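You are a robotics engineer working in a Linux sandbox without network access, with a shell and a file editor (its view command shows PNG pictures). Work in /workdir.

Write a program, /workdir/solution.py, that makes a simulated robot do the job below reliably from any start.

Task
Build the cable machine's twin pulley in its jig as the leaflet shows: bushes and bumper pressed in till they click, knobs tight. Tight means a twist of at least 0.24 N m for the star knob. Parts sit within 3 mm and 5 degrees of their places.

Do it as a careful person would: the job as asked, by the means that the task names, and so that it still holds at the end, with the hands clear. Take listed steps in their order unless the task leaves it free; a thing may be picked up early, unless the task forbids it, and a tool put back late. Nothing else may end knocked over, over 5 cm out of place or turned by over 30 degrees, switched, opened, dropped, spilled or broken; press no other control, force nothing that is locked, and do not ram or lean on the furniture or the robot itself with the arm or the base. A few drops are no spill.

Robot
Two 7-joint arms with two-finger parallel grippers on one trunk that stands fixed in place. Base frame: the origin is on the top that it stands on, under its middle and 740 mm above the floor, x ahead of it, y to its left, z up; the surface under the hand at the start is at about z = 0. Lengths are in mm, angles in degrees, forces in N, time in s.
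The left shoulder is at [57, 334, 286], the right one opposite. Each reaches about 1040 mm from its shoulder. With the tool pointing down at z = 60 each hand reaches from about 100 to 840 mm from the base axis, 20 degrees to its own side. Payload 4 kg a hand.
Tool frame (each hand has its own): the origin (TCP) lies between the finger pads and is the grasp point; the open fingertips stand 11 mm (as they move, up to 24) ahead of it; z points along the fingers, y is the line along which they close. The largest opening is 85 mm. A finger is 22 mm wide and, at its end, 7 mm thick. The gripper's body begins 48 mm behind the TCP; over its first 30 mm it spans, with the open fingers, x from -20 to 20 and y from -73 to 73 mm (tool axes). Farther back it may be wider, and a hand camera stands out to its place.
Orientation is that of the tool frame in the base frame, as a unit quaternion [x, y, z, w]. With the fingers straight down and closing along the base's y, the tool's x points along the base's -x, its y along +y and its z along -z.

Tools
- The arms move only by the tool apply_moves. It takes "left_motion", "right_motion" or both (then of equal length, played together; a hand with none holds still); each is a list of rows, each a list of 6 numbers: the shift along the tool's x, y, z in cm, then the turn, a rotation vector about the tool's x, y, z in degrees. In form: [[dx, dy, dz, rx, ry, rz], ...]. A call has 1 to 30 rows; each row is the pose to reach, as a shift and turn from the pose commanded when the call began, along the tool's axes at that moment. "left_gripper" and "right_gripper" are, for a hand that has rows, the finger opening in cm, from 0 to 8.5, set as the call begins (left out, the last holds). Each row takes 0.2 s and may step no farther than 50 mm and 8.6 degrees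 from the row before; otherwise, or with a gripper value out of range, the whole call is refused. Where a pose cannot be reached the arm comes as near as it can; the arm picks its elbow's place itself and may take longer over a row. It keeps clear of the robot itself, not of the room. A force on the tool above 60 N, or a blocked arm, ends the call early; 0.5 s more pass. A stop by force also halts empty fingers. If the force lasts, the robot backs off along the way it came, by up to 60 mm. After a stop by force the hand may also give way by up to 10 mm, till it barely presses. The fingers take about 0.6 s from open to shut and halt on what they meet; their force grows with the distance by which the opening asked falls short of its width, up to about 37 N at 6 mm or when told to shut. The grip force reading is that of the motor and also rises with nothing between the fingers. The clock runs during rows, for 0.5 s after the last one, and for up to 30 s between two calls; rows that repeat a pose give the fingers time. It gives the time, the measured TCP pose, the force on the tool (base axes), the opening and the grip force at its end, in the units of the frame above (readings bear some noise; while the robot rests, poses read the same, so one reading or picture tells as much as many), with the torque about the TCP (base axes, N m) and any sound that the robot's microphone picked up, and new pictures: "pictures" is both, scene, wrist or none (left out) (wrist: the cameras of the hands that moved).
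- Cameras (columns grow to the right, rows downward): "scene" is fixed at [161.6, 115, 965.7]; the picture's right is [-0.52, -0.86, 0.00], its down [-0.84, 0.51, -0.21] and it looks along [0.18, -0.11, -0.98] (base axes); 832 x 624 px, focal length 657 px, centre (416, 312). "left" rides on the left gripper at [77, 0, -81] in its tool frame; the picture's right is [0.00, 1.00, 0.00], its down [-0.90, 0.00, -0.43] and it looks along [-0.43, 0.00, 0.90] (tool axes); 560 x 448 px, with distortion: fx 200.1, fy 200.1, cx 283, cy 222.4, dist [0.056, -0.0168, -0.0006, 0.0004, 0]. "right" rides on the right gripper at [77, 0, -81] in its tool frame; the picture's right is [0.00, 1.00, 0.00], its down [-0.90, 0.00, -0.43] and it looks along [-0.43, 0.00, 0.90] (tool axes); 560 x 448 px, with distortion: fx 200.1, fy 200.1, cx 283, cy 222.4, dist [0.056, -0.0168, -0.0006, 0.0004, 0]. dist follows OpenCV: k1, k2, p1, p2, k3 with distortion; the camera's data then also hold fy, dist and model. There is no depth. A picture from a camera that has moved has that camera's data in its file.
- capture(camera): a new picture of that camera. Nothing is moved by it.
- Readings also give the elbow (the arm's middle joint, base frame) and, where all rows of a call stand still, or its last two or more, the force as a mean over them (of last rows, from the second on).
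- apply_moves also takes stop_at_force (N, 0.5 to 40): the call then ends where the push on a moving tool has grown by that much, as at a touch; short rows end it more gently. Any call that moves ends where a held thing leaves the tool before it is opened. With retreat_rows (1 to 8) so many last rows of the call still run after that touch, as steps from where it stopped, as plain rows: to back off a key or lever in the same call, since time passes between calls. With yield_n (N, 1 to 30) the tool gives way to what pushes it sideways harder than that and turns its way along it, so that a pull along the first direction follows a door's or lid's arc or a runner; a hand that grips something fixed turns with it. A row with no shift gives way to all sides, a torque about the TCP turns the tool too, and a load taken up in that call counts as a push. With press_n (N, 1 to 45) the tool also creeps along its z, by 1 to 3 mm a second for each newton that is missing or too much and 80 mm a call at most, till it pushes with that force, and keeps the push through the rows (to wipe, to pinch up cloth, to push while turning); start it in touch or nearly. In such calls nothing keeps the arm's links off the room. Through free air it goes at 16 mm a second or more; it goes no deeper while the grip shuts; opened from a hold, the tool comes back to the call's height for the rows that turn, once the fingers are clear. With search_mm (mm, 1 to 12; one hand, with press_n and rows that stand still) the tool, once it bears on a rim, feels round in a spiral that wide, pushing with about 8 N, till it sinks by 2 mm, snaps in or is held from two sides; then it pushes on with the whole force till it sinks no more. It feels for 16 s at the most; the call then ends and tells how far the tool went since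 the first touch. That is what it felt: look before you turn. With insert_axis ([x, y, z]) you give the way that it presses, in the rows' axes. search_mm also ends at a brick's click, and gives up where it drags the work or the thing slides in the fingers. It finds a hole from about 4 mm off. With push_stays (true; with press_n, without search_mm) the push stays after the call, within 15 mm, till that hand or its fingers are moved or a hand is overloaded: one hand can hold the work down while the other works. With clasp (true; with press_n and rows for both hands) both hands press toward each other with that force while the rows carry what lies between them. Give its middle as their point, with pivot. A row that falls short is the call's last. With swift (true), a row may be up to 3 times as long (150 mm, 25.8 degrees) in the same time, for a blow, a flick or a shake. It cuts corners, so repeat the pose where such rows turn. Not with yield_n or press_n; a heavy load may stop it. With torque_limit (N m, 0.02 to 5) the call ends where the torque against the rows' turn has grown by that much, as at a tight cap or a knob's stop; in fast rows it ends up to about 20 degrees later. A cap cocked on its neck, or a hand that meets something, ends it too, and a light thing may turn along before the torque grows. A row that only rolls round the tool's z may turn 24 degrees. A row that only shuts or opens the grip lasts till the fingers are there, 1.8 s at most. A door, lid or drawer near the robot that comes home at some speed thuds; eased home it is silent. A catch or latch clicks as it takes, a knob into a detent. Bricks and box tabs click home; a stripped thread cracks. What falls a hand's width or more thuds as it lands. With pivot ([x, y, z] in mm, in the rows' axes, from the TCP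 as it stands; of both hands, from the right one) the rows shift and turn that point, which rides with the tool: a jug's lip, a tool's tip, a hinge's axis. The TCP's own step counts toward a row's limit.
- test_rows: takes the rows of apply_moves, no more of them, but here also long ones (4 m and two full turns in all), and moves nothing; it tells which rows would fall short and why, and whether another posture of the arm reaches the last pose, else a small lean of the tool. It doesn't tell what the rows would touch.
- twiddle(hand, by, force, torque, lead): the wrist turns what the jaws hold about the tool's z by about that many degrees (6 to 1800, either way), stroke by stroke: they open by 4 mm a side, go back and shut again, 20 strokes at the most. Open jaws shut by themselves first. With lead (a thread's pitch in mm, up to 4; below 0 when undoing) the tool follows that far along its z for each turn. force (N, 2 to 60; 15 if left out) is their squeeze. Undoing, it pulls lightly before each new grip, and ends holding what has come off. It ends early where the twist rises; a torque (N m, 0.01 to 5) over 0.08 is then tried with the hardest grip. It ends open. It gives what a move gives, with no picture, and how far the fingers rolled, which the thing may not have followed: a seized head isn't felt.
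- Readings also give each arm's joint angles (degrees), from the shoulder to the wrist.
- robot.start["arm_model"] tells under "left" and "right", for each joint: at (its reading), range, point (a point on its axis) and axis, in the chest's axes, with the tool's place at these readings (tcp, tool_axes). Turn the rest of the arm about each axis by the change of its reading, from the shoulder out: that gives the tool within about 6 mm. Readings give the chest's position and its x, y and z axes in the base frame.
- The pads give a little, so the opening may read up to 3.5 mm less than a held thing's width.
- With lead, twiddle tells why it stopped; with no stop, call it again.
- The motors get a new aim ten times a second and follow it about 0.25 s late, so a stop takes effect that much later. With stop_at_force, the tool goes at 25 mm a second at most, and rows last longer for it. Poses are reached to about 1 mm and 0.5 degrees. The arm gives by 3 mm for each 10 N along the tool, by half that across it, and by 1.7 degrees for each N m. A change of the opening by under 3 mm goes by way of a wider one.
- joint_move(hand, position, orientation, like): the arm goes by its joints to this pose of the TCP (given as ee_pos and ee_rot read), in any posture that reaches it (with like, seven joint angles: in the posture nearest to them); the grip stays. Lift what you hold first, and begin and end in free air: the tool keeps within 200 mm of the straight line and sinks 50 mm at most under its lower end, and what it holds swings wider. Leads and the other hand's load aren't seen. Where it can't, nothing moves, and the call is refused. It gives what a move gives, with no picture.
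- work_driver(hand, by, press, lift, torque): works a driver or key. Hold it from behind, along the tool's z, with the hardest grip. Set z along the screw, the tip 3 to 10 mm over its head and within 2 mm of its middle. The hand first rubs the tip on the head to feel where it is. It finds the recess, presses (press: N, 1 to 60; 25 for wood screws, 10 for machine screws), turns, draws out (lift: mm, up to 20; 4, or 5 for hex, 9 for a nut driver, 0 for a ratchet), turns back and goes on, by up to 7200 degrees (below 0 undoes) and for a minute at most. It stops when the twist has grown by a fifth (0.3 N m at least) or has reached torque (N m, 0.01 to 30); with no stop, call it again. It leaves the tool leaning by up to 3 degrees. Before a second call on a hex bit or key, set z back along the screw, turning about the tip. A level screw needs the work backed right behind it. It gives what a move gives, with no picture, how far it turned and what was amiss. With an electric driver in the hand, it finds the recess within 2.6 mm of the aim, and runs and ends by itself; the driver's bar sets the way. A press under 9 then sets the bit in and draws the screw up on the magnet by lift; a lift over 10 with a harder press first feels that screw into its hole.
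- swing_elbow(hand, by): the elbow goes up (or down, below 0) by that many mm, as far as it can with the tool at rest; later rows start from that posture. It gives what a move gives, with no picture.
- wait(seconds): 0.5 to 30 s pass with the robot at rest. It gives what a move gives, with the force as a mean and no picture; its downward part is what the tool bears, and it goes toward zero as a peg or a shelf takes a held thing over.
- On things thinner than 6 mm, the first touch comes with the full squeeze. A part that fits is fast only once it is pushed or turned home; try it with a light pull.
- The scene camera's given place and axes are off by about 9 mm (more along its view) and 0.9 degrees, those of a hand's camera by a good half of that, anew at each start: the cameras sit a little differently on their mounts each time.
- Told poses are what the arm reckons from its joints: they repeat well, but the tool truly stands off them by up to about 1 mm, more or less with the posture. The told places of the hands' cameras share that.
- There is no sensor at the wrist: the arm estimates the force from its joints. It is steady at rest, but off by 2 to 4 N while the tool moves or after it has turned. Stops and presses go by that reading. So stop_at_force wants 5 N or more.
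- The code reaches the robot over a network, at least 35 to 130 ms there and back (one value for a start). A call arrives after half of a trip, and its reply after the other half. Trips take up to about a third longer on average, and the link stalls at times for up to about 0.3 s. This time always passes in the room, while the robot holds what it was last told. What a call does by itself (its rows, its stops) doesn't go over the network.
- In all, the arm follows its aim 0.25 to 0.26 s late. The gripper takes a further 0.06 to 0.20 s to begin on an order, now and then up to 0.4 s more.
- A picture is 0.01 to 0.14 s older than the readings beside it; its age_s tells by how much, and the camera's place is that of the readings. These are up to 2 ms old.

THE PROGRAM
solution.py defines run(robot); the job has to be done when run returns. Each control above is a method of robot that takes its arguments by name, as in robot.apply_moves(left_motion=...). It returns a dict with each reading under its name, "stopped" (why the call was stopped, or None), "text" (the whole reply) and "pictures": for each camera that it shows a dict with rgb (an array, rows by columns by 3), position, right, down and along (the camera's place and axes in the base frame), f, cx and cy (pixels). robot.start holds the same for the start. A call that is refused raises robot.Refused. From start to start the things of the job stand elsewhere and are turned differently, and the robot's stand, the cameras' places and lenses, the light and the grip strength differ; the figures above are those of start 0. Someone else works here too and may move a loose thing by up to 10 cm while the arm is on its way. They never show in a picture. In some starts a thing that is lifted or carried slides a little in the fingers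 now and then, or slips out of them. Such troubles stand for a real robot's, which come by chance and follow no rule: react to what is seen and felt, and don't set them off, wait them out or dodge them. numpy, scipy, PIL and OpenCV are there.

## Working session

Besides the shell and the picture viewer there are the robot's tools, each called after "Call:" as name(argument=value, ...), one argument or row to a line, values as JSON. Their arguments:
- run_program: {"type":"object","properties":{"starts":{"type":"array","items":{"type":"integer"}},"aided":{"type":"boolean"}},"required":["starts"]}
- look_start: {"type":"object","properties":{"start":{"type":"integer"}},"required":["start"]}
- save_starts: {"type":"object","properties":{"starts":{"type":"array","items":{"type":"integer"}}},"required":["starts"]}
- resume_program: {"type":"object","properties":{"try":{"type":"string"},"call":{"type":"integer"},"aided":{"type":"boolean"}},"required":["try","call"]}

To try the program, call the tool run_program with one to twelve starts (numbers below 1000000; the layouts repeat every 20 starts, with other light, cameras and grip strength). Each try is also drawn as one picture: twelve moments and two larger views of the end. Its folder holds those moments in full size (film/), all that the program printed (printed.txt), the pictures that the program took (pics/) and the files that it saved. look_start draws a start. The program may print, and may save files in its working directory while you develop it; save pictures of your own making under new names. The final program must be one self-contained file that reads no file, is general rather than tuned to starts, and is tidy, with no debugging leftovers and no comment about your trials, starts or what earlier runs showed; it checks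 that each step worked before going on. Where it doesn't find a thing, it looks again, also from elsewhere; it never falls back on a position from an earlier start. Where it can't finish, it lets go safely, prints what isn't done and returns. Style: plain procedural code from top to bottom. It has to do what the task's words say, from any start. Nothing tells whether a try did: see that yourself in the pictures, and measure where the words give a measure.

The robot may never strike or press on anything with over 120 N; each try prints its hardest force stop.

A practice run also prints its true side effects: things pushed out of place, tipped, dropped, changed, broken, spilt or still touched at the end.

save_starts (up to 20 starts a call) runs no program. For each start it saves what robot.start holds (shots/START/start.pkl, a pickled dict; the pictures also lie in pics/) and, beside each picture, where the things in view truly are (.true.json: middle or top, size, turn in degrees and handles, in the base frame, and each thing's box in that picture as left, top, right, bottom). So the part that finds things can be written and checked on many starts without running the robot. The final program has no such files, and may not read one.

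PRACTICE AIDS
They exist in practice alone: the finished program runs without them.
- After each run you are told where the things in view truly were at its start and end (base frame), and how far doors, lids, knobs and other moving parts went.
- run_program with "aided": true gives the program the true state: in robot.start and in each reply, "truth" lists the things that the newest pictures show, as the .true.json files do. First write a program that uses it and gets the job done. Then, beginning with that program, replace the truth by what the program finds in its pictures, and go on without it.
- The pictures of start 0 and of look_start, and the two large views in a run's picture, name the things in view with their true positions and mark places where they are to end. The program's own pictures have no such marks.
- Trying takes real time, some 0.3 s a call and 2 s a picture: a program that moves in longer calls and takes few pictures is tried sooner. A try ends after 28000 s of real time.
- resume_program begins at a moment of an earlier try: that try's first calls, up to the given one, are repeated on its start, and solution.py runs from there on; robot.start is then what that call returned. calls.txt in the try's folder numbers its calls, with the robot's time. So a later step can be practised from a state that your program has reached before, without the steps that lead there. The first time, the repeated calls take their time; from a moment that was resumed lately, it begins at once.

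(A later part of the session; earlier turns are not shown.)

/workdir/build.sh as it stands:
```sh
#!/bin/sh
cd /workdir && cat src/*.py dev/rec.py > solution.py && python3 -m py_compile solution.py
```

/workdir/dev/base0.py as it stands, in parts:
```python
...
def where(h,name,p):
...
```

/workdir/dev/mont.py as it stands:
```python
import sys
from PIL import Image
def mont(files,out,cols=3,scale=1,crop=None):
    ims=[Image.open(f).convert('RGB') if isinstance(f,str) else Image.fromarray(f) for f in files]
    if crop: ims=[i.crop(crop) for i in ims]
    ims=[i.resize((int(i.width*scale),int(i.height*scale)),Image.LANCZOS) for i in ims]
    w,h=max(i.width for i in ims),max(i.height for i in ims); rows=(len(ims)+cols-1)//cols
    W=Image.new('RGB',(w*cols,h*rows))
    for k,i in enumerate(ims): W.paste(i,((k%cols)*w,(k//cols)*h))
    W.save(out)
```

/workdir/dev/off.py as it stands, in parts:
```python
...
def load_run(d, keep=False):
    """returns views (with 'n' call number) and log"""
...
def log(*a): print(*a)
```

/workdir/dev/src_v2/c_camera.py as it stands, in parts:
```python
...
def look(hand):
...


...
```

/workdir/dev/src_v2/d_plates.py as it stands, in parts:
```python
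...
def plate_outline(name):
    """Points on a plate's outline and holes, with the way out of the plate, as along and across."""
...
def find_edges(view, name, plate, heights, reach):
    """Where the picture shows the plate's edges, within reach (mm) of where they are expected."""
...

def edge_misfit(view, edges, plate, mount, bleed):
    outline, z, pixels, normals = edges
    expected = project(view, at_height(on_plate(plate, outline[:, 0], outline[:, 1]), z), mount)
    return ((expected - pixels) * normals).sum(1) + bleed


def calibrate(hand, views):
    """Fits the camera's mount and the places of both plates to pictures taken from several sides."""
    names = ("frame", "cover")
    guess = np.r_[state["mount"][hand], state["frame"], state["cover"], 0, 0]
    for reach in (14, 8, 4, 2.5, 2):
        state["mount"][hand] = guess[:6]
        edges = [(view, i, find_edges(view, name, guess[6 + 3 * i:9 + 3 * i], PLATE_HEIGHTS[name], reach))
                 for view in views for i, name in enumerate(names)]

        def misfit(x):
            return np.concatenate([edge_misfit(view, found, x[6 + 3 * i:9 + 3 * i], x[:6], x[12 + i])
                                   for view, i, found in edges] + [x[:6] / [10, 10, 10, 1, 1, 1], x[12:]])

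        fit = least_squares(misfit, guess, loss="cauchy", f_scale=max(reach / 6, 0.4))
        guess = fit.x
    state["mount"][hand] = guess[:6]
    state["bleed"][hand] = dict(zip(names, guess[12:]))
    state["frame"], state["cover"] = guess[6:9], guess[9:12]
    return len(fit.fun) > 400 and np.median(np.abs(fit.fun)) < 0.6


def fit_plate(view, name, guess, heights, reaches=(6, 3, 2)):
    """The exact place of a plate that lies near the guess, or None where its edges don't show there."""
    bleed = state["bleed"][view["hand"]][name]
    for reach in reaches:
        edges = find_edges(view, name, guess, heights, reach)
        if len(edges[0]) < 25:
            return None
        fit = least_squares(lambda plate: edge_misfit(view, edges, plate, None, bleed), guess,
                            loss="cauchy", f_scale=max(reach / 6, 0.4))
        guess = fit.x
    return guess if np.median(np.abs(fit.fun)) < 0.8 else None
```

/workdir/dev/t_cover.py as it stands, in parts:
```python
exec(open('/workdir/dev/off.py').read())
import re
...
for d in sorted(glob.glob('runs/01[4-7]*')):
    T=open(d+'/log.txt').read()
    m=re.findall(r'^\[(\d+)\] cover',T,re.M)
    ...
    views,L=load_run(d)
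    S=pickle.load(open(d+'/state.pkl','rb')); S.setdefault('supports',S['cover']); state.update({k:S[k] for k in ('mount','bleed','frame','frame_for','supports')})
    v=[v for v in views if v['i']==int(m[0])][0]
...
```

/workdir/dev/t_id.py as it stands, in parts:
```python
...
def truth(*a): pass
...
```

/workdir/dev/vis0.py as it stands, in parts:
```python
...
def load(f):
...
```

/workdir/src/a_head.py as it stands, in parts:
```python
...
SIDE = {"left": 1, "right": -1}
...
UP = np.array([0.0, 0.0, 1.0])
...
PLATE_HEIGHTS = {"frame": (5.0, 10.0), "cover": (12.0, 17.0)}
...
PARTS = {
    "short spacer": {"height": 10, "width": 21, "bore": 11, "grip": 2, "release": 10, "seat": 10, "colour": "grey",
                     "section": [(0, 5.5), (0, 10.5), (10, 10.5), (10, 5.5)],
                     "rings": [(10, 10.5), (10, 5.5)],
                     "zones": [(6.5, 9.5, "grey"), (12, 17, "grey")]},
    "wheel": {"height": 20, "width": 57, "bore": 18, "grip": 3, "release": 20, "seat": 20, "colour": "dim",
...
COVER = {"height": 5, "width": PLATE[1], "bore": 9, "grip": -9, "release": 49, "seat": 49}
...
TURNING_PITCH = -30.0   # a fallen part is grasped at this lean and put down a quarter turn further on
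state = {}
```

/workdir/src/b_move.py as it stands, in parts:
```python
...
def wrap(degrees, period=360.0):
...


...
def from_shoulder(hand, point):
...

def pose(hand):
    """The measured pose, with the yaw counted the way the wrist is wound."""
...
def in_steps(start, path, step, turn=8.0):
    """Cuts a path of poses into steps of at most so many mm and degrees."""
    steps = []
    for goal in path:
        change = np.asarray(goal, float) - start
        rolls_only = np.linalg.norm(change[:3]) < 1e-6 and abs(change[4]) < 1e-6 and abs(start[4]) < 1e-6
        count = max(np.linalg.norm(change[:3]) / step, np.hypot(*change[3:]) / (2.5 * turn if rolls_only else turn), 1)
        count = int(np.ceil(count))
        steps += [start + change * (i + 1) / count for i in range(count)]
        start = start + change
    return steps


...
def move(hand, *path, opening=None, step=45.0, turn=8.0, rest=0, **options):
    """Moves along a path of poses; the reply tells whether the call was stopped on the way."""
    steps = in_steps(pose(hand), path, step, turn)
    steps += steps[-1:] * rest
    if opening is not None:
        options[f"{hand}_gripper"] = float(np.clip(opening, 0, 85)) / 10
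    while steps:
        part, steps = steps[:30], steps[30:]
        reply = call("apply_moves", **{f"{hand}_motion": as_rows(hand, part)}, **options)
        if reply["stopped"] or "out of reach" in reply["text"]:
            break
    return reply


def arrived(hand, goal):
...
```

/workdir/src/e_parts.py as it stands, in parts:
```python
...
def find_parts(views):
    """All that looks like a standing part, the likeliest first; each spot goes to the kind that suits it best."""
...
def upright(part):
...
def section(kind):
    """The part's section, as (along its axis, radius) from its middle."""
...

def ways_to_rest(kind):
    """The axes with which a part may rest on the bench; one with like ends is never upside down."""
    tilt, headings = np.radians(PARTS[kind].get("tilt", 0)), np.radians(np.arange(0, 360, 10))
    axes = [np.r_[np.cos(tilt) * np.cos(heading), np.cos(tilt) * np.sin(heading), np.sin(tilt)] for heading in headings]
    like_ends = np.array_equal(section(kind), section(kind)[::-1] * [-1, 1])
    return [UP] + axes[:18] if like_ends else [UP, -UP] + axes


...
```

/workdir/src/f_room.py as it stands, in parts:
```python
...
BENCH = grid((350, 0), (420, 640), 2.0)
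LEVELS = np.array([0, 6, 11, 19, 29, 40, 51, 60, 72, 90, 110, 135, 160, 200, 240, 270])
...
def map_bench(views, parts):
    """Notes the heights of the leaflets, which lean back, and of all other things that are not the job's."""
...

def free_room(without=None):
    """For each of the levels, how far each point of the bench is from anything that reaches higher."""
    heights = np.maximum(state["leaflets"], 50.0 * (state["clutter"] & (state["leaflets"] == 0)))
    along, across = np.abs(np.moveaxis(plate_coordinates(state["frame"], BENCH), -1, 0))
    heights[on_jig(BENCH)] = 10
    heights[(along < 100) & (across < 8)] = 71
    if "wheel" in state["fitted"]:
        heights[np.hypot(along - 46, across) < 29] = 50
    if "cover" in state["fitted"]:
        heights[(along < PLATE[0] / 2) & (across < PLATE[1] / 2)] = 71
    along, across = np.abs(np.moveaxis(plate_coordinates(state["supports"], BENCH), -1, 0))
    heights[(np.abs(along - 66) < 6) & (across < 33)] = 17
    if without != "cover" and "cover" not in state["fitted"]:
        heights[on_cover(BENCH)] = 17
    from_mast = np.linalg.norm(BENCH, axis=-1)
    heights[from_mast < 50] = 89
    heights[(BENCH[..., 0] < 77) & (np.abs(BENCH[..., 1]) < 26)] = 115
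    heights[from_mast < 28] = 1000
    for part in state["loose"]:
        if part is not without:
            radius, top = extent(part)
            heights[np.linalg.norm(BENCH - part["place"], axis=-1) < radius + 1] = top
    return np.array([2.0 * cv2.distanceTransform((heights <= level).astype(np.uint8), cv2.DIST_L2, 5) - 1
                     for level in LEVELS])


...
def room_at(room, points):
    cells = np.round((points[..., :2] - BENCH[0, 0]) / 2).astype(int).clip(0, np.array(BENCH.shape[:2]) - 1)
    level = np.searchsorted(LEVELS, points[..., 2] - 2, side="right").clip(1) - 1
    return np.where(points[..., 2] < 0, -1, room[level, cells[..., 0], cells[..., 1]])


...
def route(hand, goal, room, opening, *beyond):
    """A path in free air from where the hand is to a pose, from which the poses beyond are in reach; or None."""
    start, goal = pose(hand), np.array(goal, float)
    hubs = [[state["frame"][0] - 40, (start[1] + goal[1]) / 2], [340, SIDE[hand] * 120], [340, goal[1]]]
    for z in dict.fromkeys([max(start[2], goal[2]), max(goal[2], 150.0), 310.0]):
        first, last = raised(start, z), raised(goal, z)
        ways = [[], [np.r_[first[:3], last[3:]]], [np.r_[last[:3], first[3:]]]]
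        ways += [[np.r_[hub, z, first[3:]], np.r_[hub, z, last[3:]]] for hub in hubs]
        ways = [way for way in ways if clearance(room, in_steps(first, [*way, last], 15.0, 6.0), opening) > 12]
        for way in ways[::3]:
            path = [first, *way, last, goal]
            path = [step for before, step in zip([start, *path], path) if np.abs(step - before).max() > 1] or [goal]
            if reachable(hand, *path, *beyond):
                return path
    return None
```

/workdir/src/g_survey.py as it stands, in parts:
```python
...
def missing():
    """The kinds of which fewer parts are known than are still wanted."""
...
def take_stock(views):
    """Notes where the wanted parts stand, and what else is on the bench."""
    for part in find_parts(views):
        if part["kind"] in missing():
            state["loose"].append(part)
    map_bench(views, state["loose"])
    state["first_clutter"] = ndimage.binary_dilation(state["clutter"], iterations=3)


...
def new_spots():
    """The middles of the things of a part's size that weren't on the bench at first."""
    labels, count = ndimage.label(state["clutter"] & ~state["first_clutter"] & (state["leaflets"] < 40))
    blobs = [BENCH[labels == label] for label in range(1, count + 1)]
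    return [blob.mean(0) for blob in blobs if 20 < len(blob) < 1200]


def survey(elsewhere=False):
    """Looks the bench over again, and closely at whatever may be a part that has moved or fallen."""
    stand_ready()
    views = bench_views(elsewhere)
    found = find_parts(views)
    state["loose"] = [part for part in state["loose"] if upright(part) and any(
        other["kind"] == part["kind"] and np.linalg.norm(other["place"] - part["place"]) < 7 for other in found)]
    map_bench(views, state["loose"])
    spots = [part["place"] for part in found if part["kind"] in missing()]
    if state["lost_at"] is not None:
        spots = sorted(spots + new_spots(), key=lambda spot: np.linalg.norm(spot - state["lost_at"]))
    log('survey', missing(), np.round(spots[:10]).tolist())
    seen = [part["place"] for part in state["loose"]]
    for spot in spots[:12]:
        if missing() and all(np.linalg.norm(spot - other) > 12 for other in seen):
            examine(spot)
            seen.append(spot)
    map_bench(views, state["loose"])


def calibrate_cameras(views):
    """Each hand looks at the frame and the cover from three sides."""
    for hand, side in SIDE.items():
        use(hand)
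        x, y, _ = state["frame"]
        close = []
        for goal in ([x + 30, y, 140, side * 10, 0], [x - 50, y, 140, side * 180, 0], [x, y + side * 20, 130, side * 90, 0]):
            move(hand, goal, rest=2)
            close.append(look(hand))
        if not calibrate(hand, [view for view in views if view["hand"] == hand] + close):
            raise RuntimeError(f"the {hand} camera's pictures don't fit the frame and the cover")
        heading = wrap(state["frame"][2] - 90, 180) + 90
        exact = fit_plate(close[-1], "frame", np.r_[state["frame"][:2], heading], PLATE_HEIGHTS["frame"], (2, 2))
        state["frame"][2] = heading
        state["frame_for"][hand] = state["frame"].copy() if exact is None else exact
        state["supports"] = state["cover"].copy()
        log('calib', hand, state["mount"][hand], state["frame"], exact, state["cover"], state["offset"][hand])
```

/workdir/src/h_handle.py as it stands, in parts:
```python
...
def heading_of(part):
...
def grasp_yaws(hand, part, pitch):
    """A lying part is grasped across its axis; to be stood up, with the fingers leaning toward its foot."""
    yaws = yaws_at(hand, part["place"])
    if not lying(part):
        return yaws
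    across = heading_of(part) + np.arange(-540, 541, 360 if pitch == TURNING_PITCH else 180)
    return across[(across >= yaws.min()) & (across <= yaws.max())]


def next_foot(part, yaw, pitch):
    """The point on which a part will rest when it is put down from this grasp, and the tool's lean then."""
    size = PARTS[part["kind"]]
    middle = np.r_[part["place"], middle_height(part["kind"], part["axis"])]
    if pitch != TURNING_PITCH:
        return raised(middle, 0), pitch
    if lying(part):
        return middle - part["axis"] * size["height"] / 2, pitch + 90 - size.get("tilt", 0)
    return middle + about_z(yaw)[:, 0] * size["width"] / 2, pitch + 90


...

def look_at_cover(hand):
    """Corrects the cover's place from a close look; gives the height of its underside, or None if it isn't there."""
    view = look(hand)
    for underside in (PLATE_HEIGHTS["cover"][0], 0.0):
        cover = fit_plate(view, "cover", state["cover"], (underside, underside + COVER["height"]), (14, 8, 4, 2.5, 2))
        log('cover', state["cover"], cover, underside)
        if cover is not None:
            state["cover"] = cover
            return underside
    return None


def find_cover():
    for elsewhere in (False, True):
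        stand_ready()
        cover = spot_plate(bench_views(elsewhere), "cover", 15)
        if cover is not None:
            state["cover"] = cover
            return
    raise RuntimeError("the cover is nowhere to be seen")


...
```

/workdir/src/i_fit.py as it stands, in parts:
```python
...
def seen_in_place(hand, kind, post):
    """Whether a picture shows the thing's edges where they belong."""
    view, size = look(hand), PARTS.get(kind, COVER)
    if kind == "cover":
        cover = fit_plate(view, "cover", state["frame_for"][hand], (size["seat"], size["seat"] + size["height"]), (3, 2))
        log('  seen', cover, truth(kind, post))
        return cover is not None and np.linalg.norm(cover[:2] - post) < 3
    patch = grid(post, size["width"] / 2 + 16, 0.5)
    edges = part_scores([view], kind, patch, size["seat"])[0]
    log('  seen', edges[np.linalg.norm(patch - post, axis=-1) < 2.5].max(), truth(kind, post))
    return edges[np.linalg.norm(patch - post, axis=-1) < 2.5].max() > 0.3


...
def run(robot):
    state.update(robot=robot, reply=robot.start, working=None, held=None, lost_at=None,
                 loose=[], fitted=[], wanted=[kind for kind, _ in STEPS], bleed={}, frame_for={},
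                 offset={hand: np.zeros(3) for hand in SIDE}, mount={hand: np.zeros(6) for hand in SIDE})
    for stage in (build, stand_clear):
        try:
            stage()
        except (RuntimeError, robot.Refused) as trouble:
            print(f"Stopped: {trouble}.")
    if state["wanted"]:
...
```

```bash
cd /workdir && cat > dev/t_frame.py <<'E'
exec(open('/workdir/dev/off.py').read())
import re
def fit2(view,name,guess,heights,reaches):
    guess=np.r_[guess,0]
    for reach in reaches:
        edges=find_edges(view,name,guess[:3],heights,reach)
        if len(edges[0])<25: return None,0
        fit=least_squares(lambda x: np.r_[edge_misfit(view,edges,x[:3],None,x[3]),x[3]],guess,loss='cauchy',f_scale=max(reach/6,0.4)); guess=fit.x
    return guess,(int((np.abs(fit.fun)<1).sum()),len(fit.fun))
for d in sorted(glob.glob('runs/01[57]*')):
    T=open(d+'/log.txt').read()
    views,L=load_run(d)
    S=pickle.load(open(d+'/state.pkl','rb')); state.update({k:S[k] for k in ('mount','bleed','frame','frame_for')})
    out=[]
    for m in re.findall(r'^\[(\d+)\] calib',T,re.M):
        v=[v for v in views if v['i']==int(m)][0]
        g,n=fit2(v,'frame',S['frame'],(5,10),(2,2))
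        out+=[g[:3]-S['frame_for'][v['hand']],round(g[3]-S['bleed'][v['hand']]['frame'],2),n[0]]
    m=re.findall(r'^\[(\d+)\]   seen \[',T,re.M)
    if m:
        v=[v for v in views if v['i']==int(m[0])][0]
        g,n=fit2(v,'cover',S['frame_for'][v['hand']],(49,54),(3,2)); out+=[g[:3]-S['frame_for'][v['hand']],n]
    print(d[5:],*out)
E
python3 dev/t_frame.py 2>&1 | sed 's/array//g; s/  */ /g; s/np.float64//g' | cut -c1-170
```

```text
015_start1 [-0. 0.05 -0. ] 0.09 99 [-0. 0. 0.] -0.01 89
015_start13 [-0. 0.02 -0. ] 0.04 97 [ 0. -0.02 0. ] 0.03 92
015_start17 [-0. 0.04 0. ] 0.08 97 [-0. 0.01 0.01] -0.02 91
015_start18 [-0. 0.02 -0. ] 0.04 97 [0. 0.04 0.01] -0.07 92
015_start19 [-0. 0.03 -0.01] 0.07 97 [ 0. -0.01 -0. ] 0.02 94
015_start2 [0. 0.11 0.01] 0.19 98 [ 0.01 -0.02 -0.03] 0.04 90
015_start3 [-0.01 0.03 0. ] 0.06 97 [-0. 0.03 0.01] -0.06 91
015_start4 [ 0. -0.01 -0. ] -0.01 93 [ 0.01 -0.06 -0.03] 0.1 96
015_start5 [0. 0.08 0.02] 0.15 98 [-0. 0.03 0. ] -0.05 93
015_start7 [-0. 0.06 -0. ] 0.11 97 [ 0. 0. -0.] -0.0 88
015_start8 [ 0. 0.05 -0.01] 0.1 97 [0. 0.01 0. ] -0.03 84
015_start9 [0. 0.06 0.01] 0.11 95 [-0. 0. 0.] -0.01 93
017_start1 [-0.01 0.07 0. ] 0.13 100 [ 0. -0.01 0. ] 0.02 91
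017_start17 [-0.01 0.02 0. ] 0.04 87 [-0. -0.01 -0.01] 0.02 89 [ 0.24 0.25 -0.68] (133, 133)
017_start18 [-0. 0.03 -0. ] 0.06 95 [-0. 0. -0.] -0.0 90 [-0.91 -0.14 0.04] (134, 134)
017_start19 [-0. 0.07 -0.02] 0.12 99 [-0. -0.01 -0. ] 0.01 94 [-0.47 -0.42 0.58] (133, 133)
017_start2 [-0. 0.09 -0.01] 0.14 95 [ 0. -0.01 -0.01] 0.01 92
017_start3 [0. 0.02 0. ] 0.04 98 [0. 0.03 0.01] -0.04 87
017_start5 [0.01 0.06 0.01] 0.11 98 [0. 0.02 0.01] -0.03 91
017_start9 [-0. 0.01 -0. ] 0.03 96 [-0. -0.02 -0.01] 0.04 91 [-0.35 0.62 -0.17] (134, 134)
```

```bash
cd /workdir && python3 - <<'E'
import re
def sub(f,a,b):
    s=open('src/'+f).read(); assert s.count(a)==1,(f,a,s.count(a)); open('src/'+f,'w').write(s.replace(a,b))
# move: stop between calls when the arm has not followed
sub('b_move.py','''        count = int(np.ceil(count))
''','''        count = int(np.ceil(count - 0.01))
''')
sub('b_move.py','''        if reply["stopped"] or "out of reach" in reply["text"]:
            break
    return reply
''','''        if reply["stopped"] or not arrived(hand, part[-1]):
            break
        steps = in_steps(pose(hand), steps, step, turn)
    return reply
''')
# plates
sub('d_plates.py','''    state["bleed"][hand] = dict(zip(names, guess[12:]))
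''','')
sub('d_plates.py','''def edge_misfit(view, edges, plate, mount, bleed):
''','''def edge_misfit(view, edges, plate, mount, bleed):
    """How many pixels each edge is off, where the plate's colour spreads by bleed pixels in the picture."""
''')
s=open('src/d_plates.py').read()
s=s[:s.index('def fit_plate')]+'''def fit_plate(view, name, guess, heights, reaches):
    """The exact place of a plate that lies near the guess, and the share of its outline that shows there."""
    guess = np.r_[guess, 0]
    for reach in reaches:
        edges = find_edges(view, name, guess[:3], heights, reach)
        fit = least_squares(lambda x: np.r_[edge_misfit(view, edges, x[:3], None, x[3]), x[3]], guess,
                            loss="cauchy", f_scale=max(reach / 6, 0.4))
        guess = fit.x
    return guess[:3], (np.abs(fit.fun) < 1).sum() / len(plate_outline(name))
'''
open('src/d_plates.py','w').write(s)
# parts
sub('e_parts.py','''def ways_to_rest(kind):
''','''def like_ends(kind):
    return np.array_equal(section(kind), section(kind)[::-1] * [-1, 1])


def lying_axis(kind, heading):
    tilt, heading = np.radians([PARTS[kind].get("tilt", 0), heading])
    return np.r_[np.cos(tilt) * np.cos(heading), np.cos(tilt) * np.sin(heading), np.sin(tilt)]


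def ways_to_rest(kind):
''')
sub('e_parts.py','''    tilt, headings = np.radians(PARTS[kind].get("tilt", 0)), np.radians(np.arange(0, 360, 10))
    axes = [np.r_[np.cos(tilt) * np.cos(heading), np.cos(tilt) * np.sin(heading), np.sin(tilt)] for heading in headings]
    like_ends = np.array_equal(section(kind), section(kind)[::-1] * [-1, 1])
    return [UP] + axes[:18] if like_ends else [UP, -UP] + axes
''','''    axes = [lying_axis(kind, heading) for heading in range(0, 360, 10)]
    return [UP] + axes[:18] if like_ends(kind) else [UP, -UP] + axes
''')
sub('f_room.py','in_steps(first, [*way, last], 15.0, 6.0)','in_steps(first, [*way, last, goal], 15.0, 6.0)')
sub('f_room.py','''def free_room(without=None):
''','''def cell(points):
    """The indices of points on the map of the bench."""
    cells = np.round((points[..., :2] - BENCH[0, 0]) / 2).astype(int).clip(0, np.array(BENCH.shape[:2]) - 1)
    return cells[..., 0], cells[..., 1]


def in_the_open(point):
    """Whether a point is in reach and not on a leaflet."""
    return state["leaflets"][cell(point)] < 40 and min(from_shoulder(hand, point) for hand in SIDE) < 720


def free_room(without=None):
''')
sub('f_room.py','''    cells = np.round((points[..., :2] - BENCH[0, 0]) / 2).astype(int).clip(0, np.array(BENCH.shape[:2]) - 1)
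    level = np.searchsorted(LEVELS, points[..., 2] - 2, side="right").clip(1) - 1
    return np.where(points[..., 2] < 0, -1, room[level, cells[..., 0], cells[..., 1]])
''','''    level = np.searchsorted(LEVELS, points[..., 2] - 2, side="right").clip(1) - 1
    return np.where(points[..., 2] < 0, -1, room[(level, *cell(points))])
''')
sub('g_survey.py','''    for part in find_parts(views):
        if part["kind"] in missing():
            state["loose"].append(part)
''','''    found = find_parts(views)
    map_bench(views, found)
    for part in found:
        if part["kind"] in missing() and in_the_open(part["place"]):
            state["loose"].append(part)
''')
sub('g_survey.py','''state["clutter"] & ~state["first_clutter"] & (state["leaflets"] < 40))''','''state["clutter"] & ~state["first_clutter"])''')
sub('g_survey.py','''    found = find_parts(views)
    state["loose"] = [part for part in state["loose"] if upright(part) and any(
        other["kind"] == part["kind"] and np.linalg.norm(other["place"] - part["place"]) < 7 for other in found)]
    map_bench(views, state["loose"])
    spots = [part["place"] for part in found if part["kind"] in missing()]
''','''    map_bench(views, state["loose"])
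    spots = [part["place"] for part in find_parts(views) if part["kind"] in missing()]
''')
sub('g_survey.py','''    log('survey', missing(), np.round(spots[:10]).tolist())
''','''    spots = [spot for spot in spots if in_the_open(spot)]
    log('survey', missing(), np.round(spots[:6]).tolist())
''')
sub('g_survey.py','''        heading = wrap(state["frame"][2] - 90, 180) + 90
        exact = fit_plate(close[-1], "frame", np.r_[state["frame"][:2], heading], PLATE_HEIGHTS["frame"], (2, 2))
        state["frame"][2] = heading
        state["frame_for"][hand] = state["frame"].copy() if exact is None else exact
''','''        state["frame"][2] = wrap(state["frame"][2] - 90, 180) + 90
        exact, share = fit_plate(close[-1], "frame", state["frame"], PLATE_HEIGHTS["frame"], (2, 2))
        state["frame_for"][hand] = exact if share > 0.5 else state["frame"].copy()
''')
sub('g_survey.py','''state["frame"], exact, state["cover"]''','''state["frame"], exact, share, state["cover"]''')
sub('h_handle.py','''    across = heading_of(part) + np.arange(-540, 541, 360 if pitch == TURNING_PITCH else 180)
''','''    one_way = pitch == TURNING_PITCH and not like_ends(part["kind"])
    across = heading_of(part) + np.arange(-720, 721, 360 if one_way else 180)
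''')
sub('h_handle.py','''        return middle - part["axis"] * size["height"] / 2, pitch + 90 - size.get("tilt", 0)
''','''        return middle - lying_axis(part["kind"], yaw + 180) * size["height"] / 2, pitch + 90 - size.get("tilt", 0)
''')
sub('h_handle.py','''np.arange(-720, 721, 360 if one_way else 180)''','''np.arange(-540, 541, 360 if one_way else 180)''')
s=open('src/h_handle.py').read()
a=s.index('def look_at_cover'); b=s.index('def find_cover')
s=s[:a]+'''def look_at_cover(hand):
    """Corrects the cover's place from a close look; gives the height of its underside, or None if it isn't there."""
    view = look(hand)
    fits = [(*fit_plate(view, "cover", state["cover"], (z, z + COVER["height"]), (14, 8, 4, 2.5, 2)), z)
            for z in (PLATE_HEIGHTS["cover"][0], 0.0)]
    cover, share, underside = max(fits, key=lambda fit: fit[1])
    log('cover', state["cover"], fits)
    if share < 0.55:
        return None
    state["cover"] = cover
    return underside


'''+s[b:]
open('src/h_handle.py','w').write(s)
sub('i_fit.py','''        cover = fit_plate(view, "cover", state["frame_for"][hand], (size["seat"], size["seat"] + size["height"]), (3, 2))
        log('  seen', cover, truth(kind, post))
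        return cover is not None and np.linalg.norm(cover[:2] - post) < 3
''','''        cover, share = fit_plate(view, "cover", state["frame_for"][hand], (size["seat"], size["seat"] + size["height"]), (3, 2))
        log('  seen', cover, share, truth(kind, post))
        return share > 0.75 and np.linalg.norm(cover[:2] - post) < 3
''')
sub('i_fit.py',' bleed={},','')
E
cat > dev/t_c2.py <<'E'
exec(open('/workdir/dev/off.py').read())
print(len(plate_outline('cover')),len(plate_outline('frame')))
d='runs/017_start17'
views,L=load_run(d)
S=pickle.load(open(d+'/state.pkl','rb')); state.update({k:S[k] for k in ('mount','frame','frame_for','supports')})
v=[v for v in views if v['i']==290][0]
for off in ([0,0,0],[10,0,0],[0,20,0],[0,40,0],[0,46,0],[0,-46,0],[0,90,0],[60,0,0],[-50,0,0],[30,30,0],[-200,300,0]):
    print(off,[fit_plate(v,'cover',S['supports']+off,(u,u+5),(14,8,4,2.5,2)) for u in (12,0)])
v=[v for v in views if v['i']==311][0]
for z in (49,45,47,51,53,55,60): print(z,fit_plate(v,'cover',S['frame_for']['left'],(z,z+5),(3,2)))
E
python3 dev/t_c2.py 2>&1 | sed 's/array//g; s/  */ /g; s/np.float64//g' | cut -c1-170
```

```text
154 104
[0, 0, 0] [(([485.52, 59.82, 90.06]), (0.8636363636363636)), (([485.38, 58.45, 90.1 ]), (0.6168831168831169))]
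[10, 0, 0] [(([485.52, 59.82, 90.06]), (0.8636363636363636)), (([485.38, 58.45, 90.1 ]), (0.6168831168831169))]
[0, 20, 0] [(([485.51, 78.01, 90.05]), (0.5454545454545454)), (([485.36, 68.35, 90.06]), (0.6363636363636364))]
[0, 40, 0] [(([485.49, 107.55, 90.04]), (0.487012987012987)), (([485.41, 17.88, 90.08]), (0.4935064935064935))]
[0, 46, 0] [(([485.49, 107.58, 90.04]), (0.487012987012987)), (([485.41, 17.86, 90.08]), (0.4935064935064935))]
[0, -46, 0] [(([485.55, 12.71, 90.06]), (0.487012987012987)), (([485.42, 0.87, 90.05]), (0.4155844155844156))]
[0, 90, 0] [(([485.45, 141.42, 90.05]), (0.33766233766233766)), (([485.29, 145.43, 90.06]), (0.35714285714285715))]
[60, 0, 0] [(([546.09, 59.22, 89.95]), (0.006493506493506494)), (([546.09, 59.22, 89.95]), (0.006493506493506494))]
[-50, 0, 0] [(([450.53, 53.43, 89.49]), (0.09090909090909091)), (([449.24, 58.42, 85.64]), (0.07142857142857142))]
[30, 30, 0] [(([515.55, 82.82, 90.25]), (0.07142857142857142)), (([516.07, 70.05, 90.05]), (0.14285714285714285))]
[-200, 300, 0] [(([286.09, 359.22, 89.95]), (0.006493506493506494)), (([286.09, 359.22, 89.95]), (0.006493506493506494))]
49 (([375.8 , 58.95, 89.47]), (0.8636363636363636))
45 (([375.75, 58.57, 89.47]), (0.6883116883116883))
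47 (([375.77, 58.76, 89.47]), (0.7337662337662337))
51 (([375.83, 59.02, 89.46]), (0.8701298701298701))
53 (([375.86, 59.2 , 89.46]), (0.7532467532467533))
55 (([375.9 , 59.45, 89.45]), (0.6428571428571429))
60 (([375.98, 59.98, 89.46]), (0.6103896103896104))
```

```bash
cd /workdir && sed -i 's/    if share < 0.55:/    if share < 0.72:/' src/h_handle.py && cat > final.sh <<'E'
#!/bin/sh
# tidy build: src without the log( lines
cd /workdir && cat src/*.py | grep -v '^ *log(' > solution.py && python3 -m py_compile solution.py && grep -nE 'truth|log\(|open\(' solution.py; wc -l solution.py
E
chmod +x final.sh && ./final.sh && ./build.sh
```

```text
647:def in_the_open(point):
775:        if part["kind"] in missing() and in_the_open(part["place"]):
815:    spots = [spot for spot in spots if in_the_open(spot)]
1392 solution.py
```

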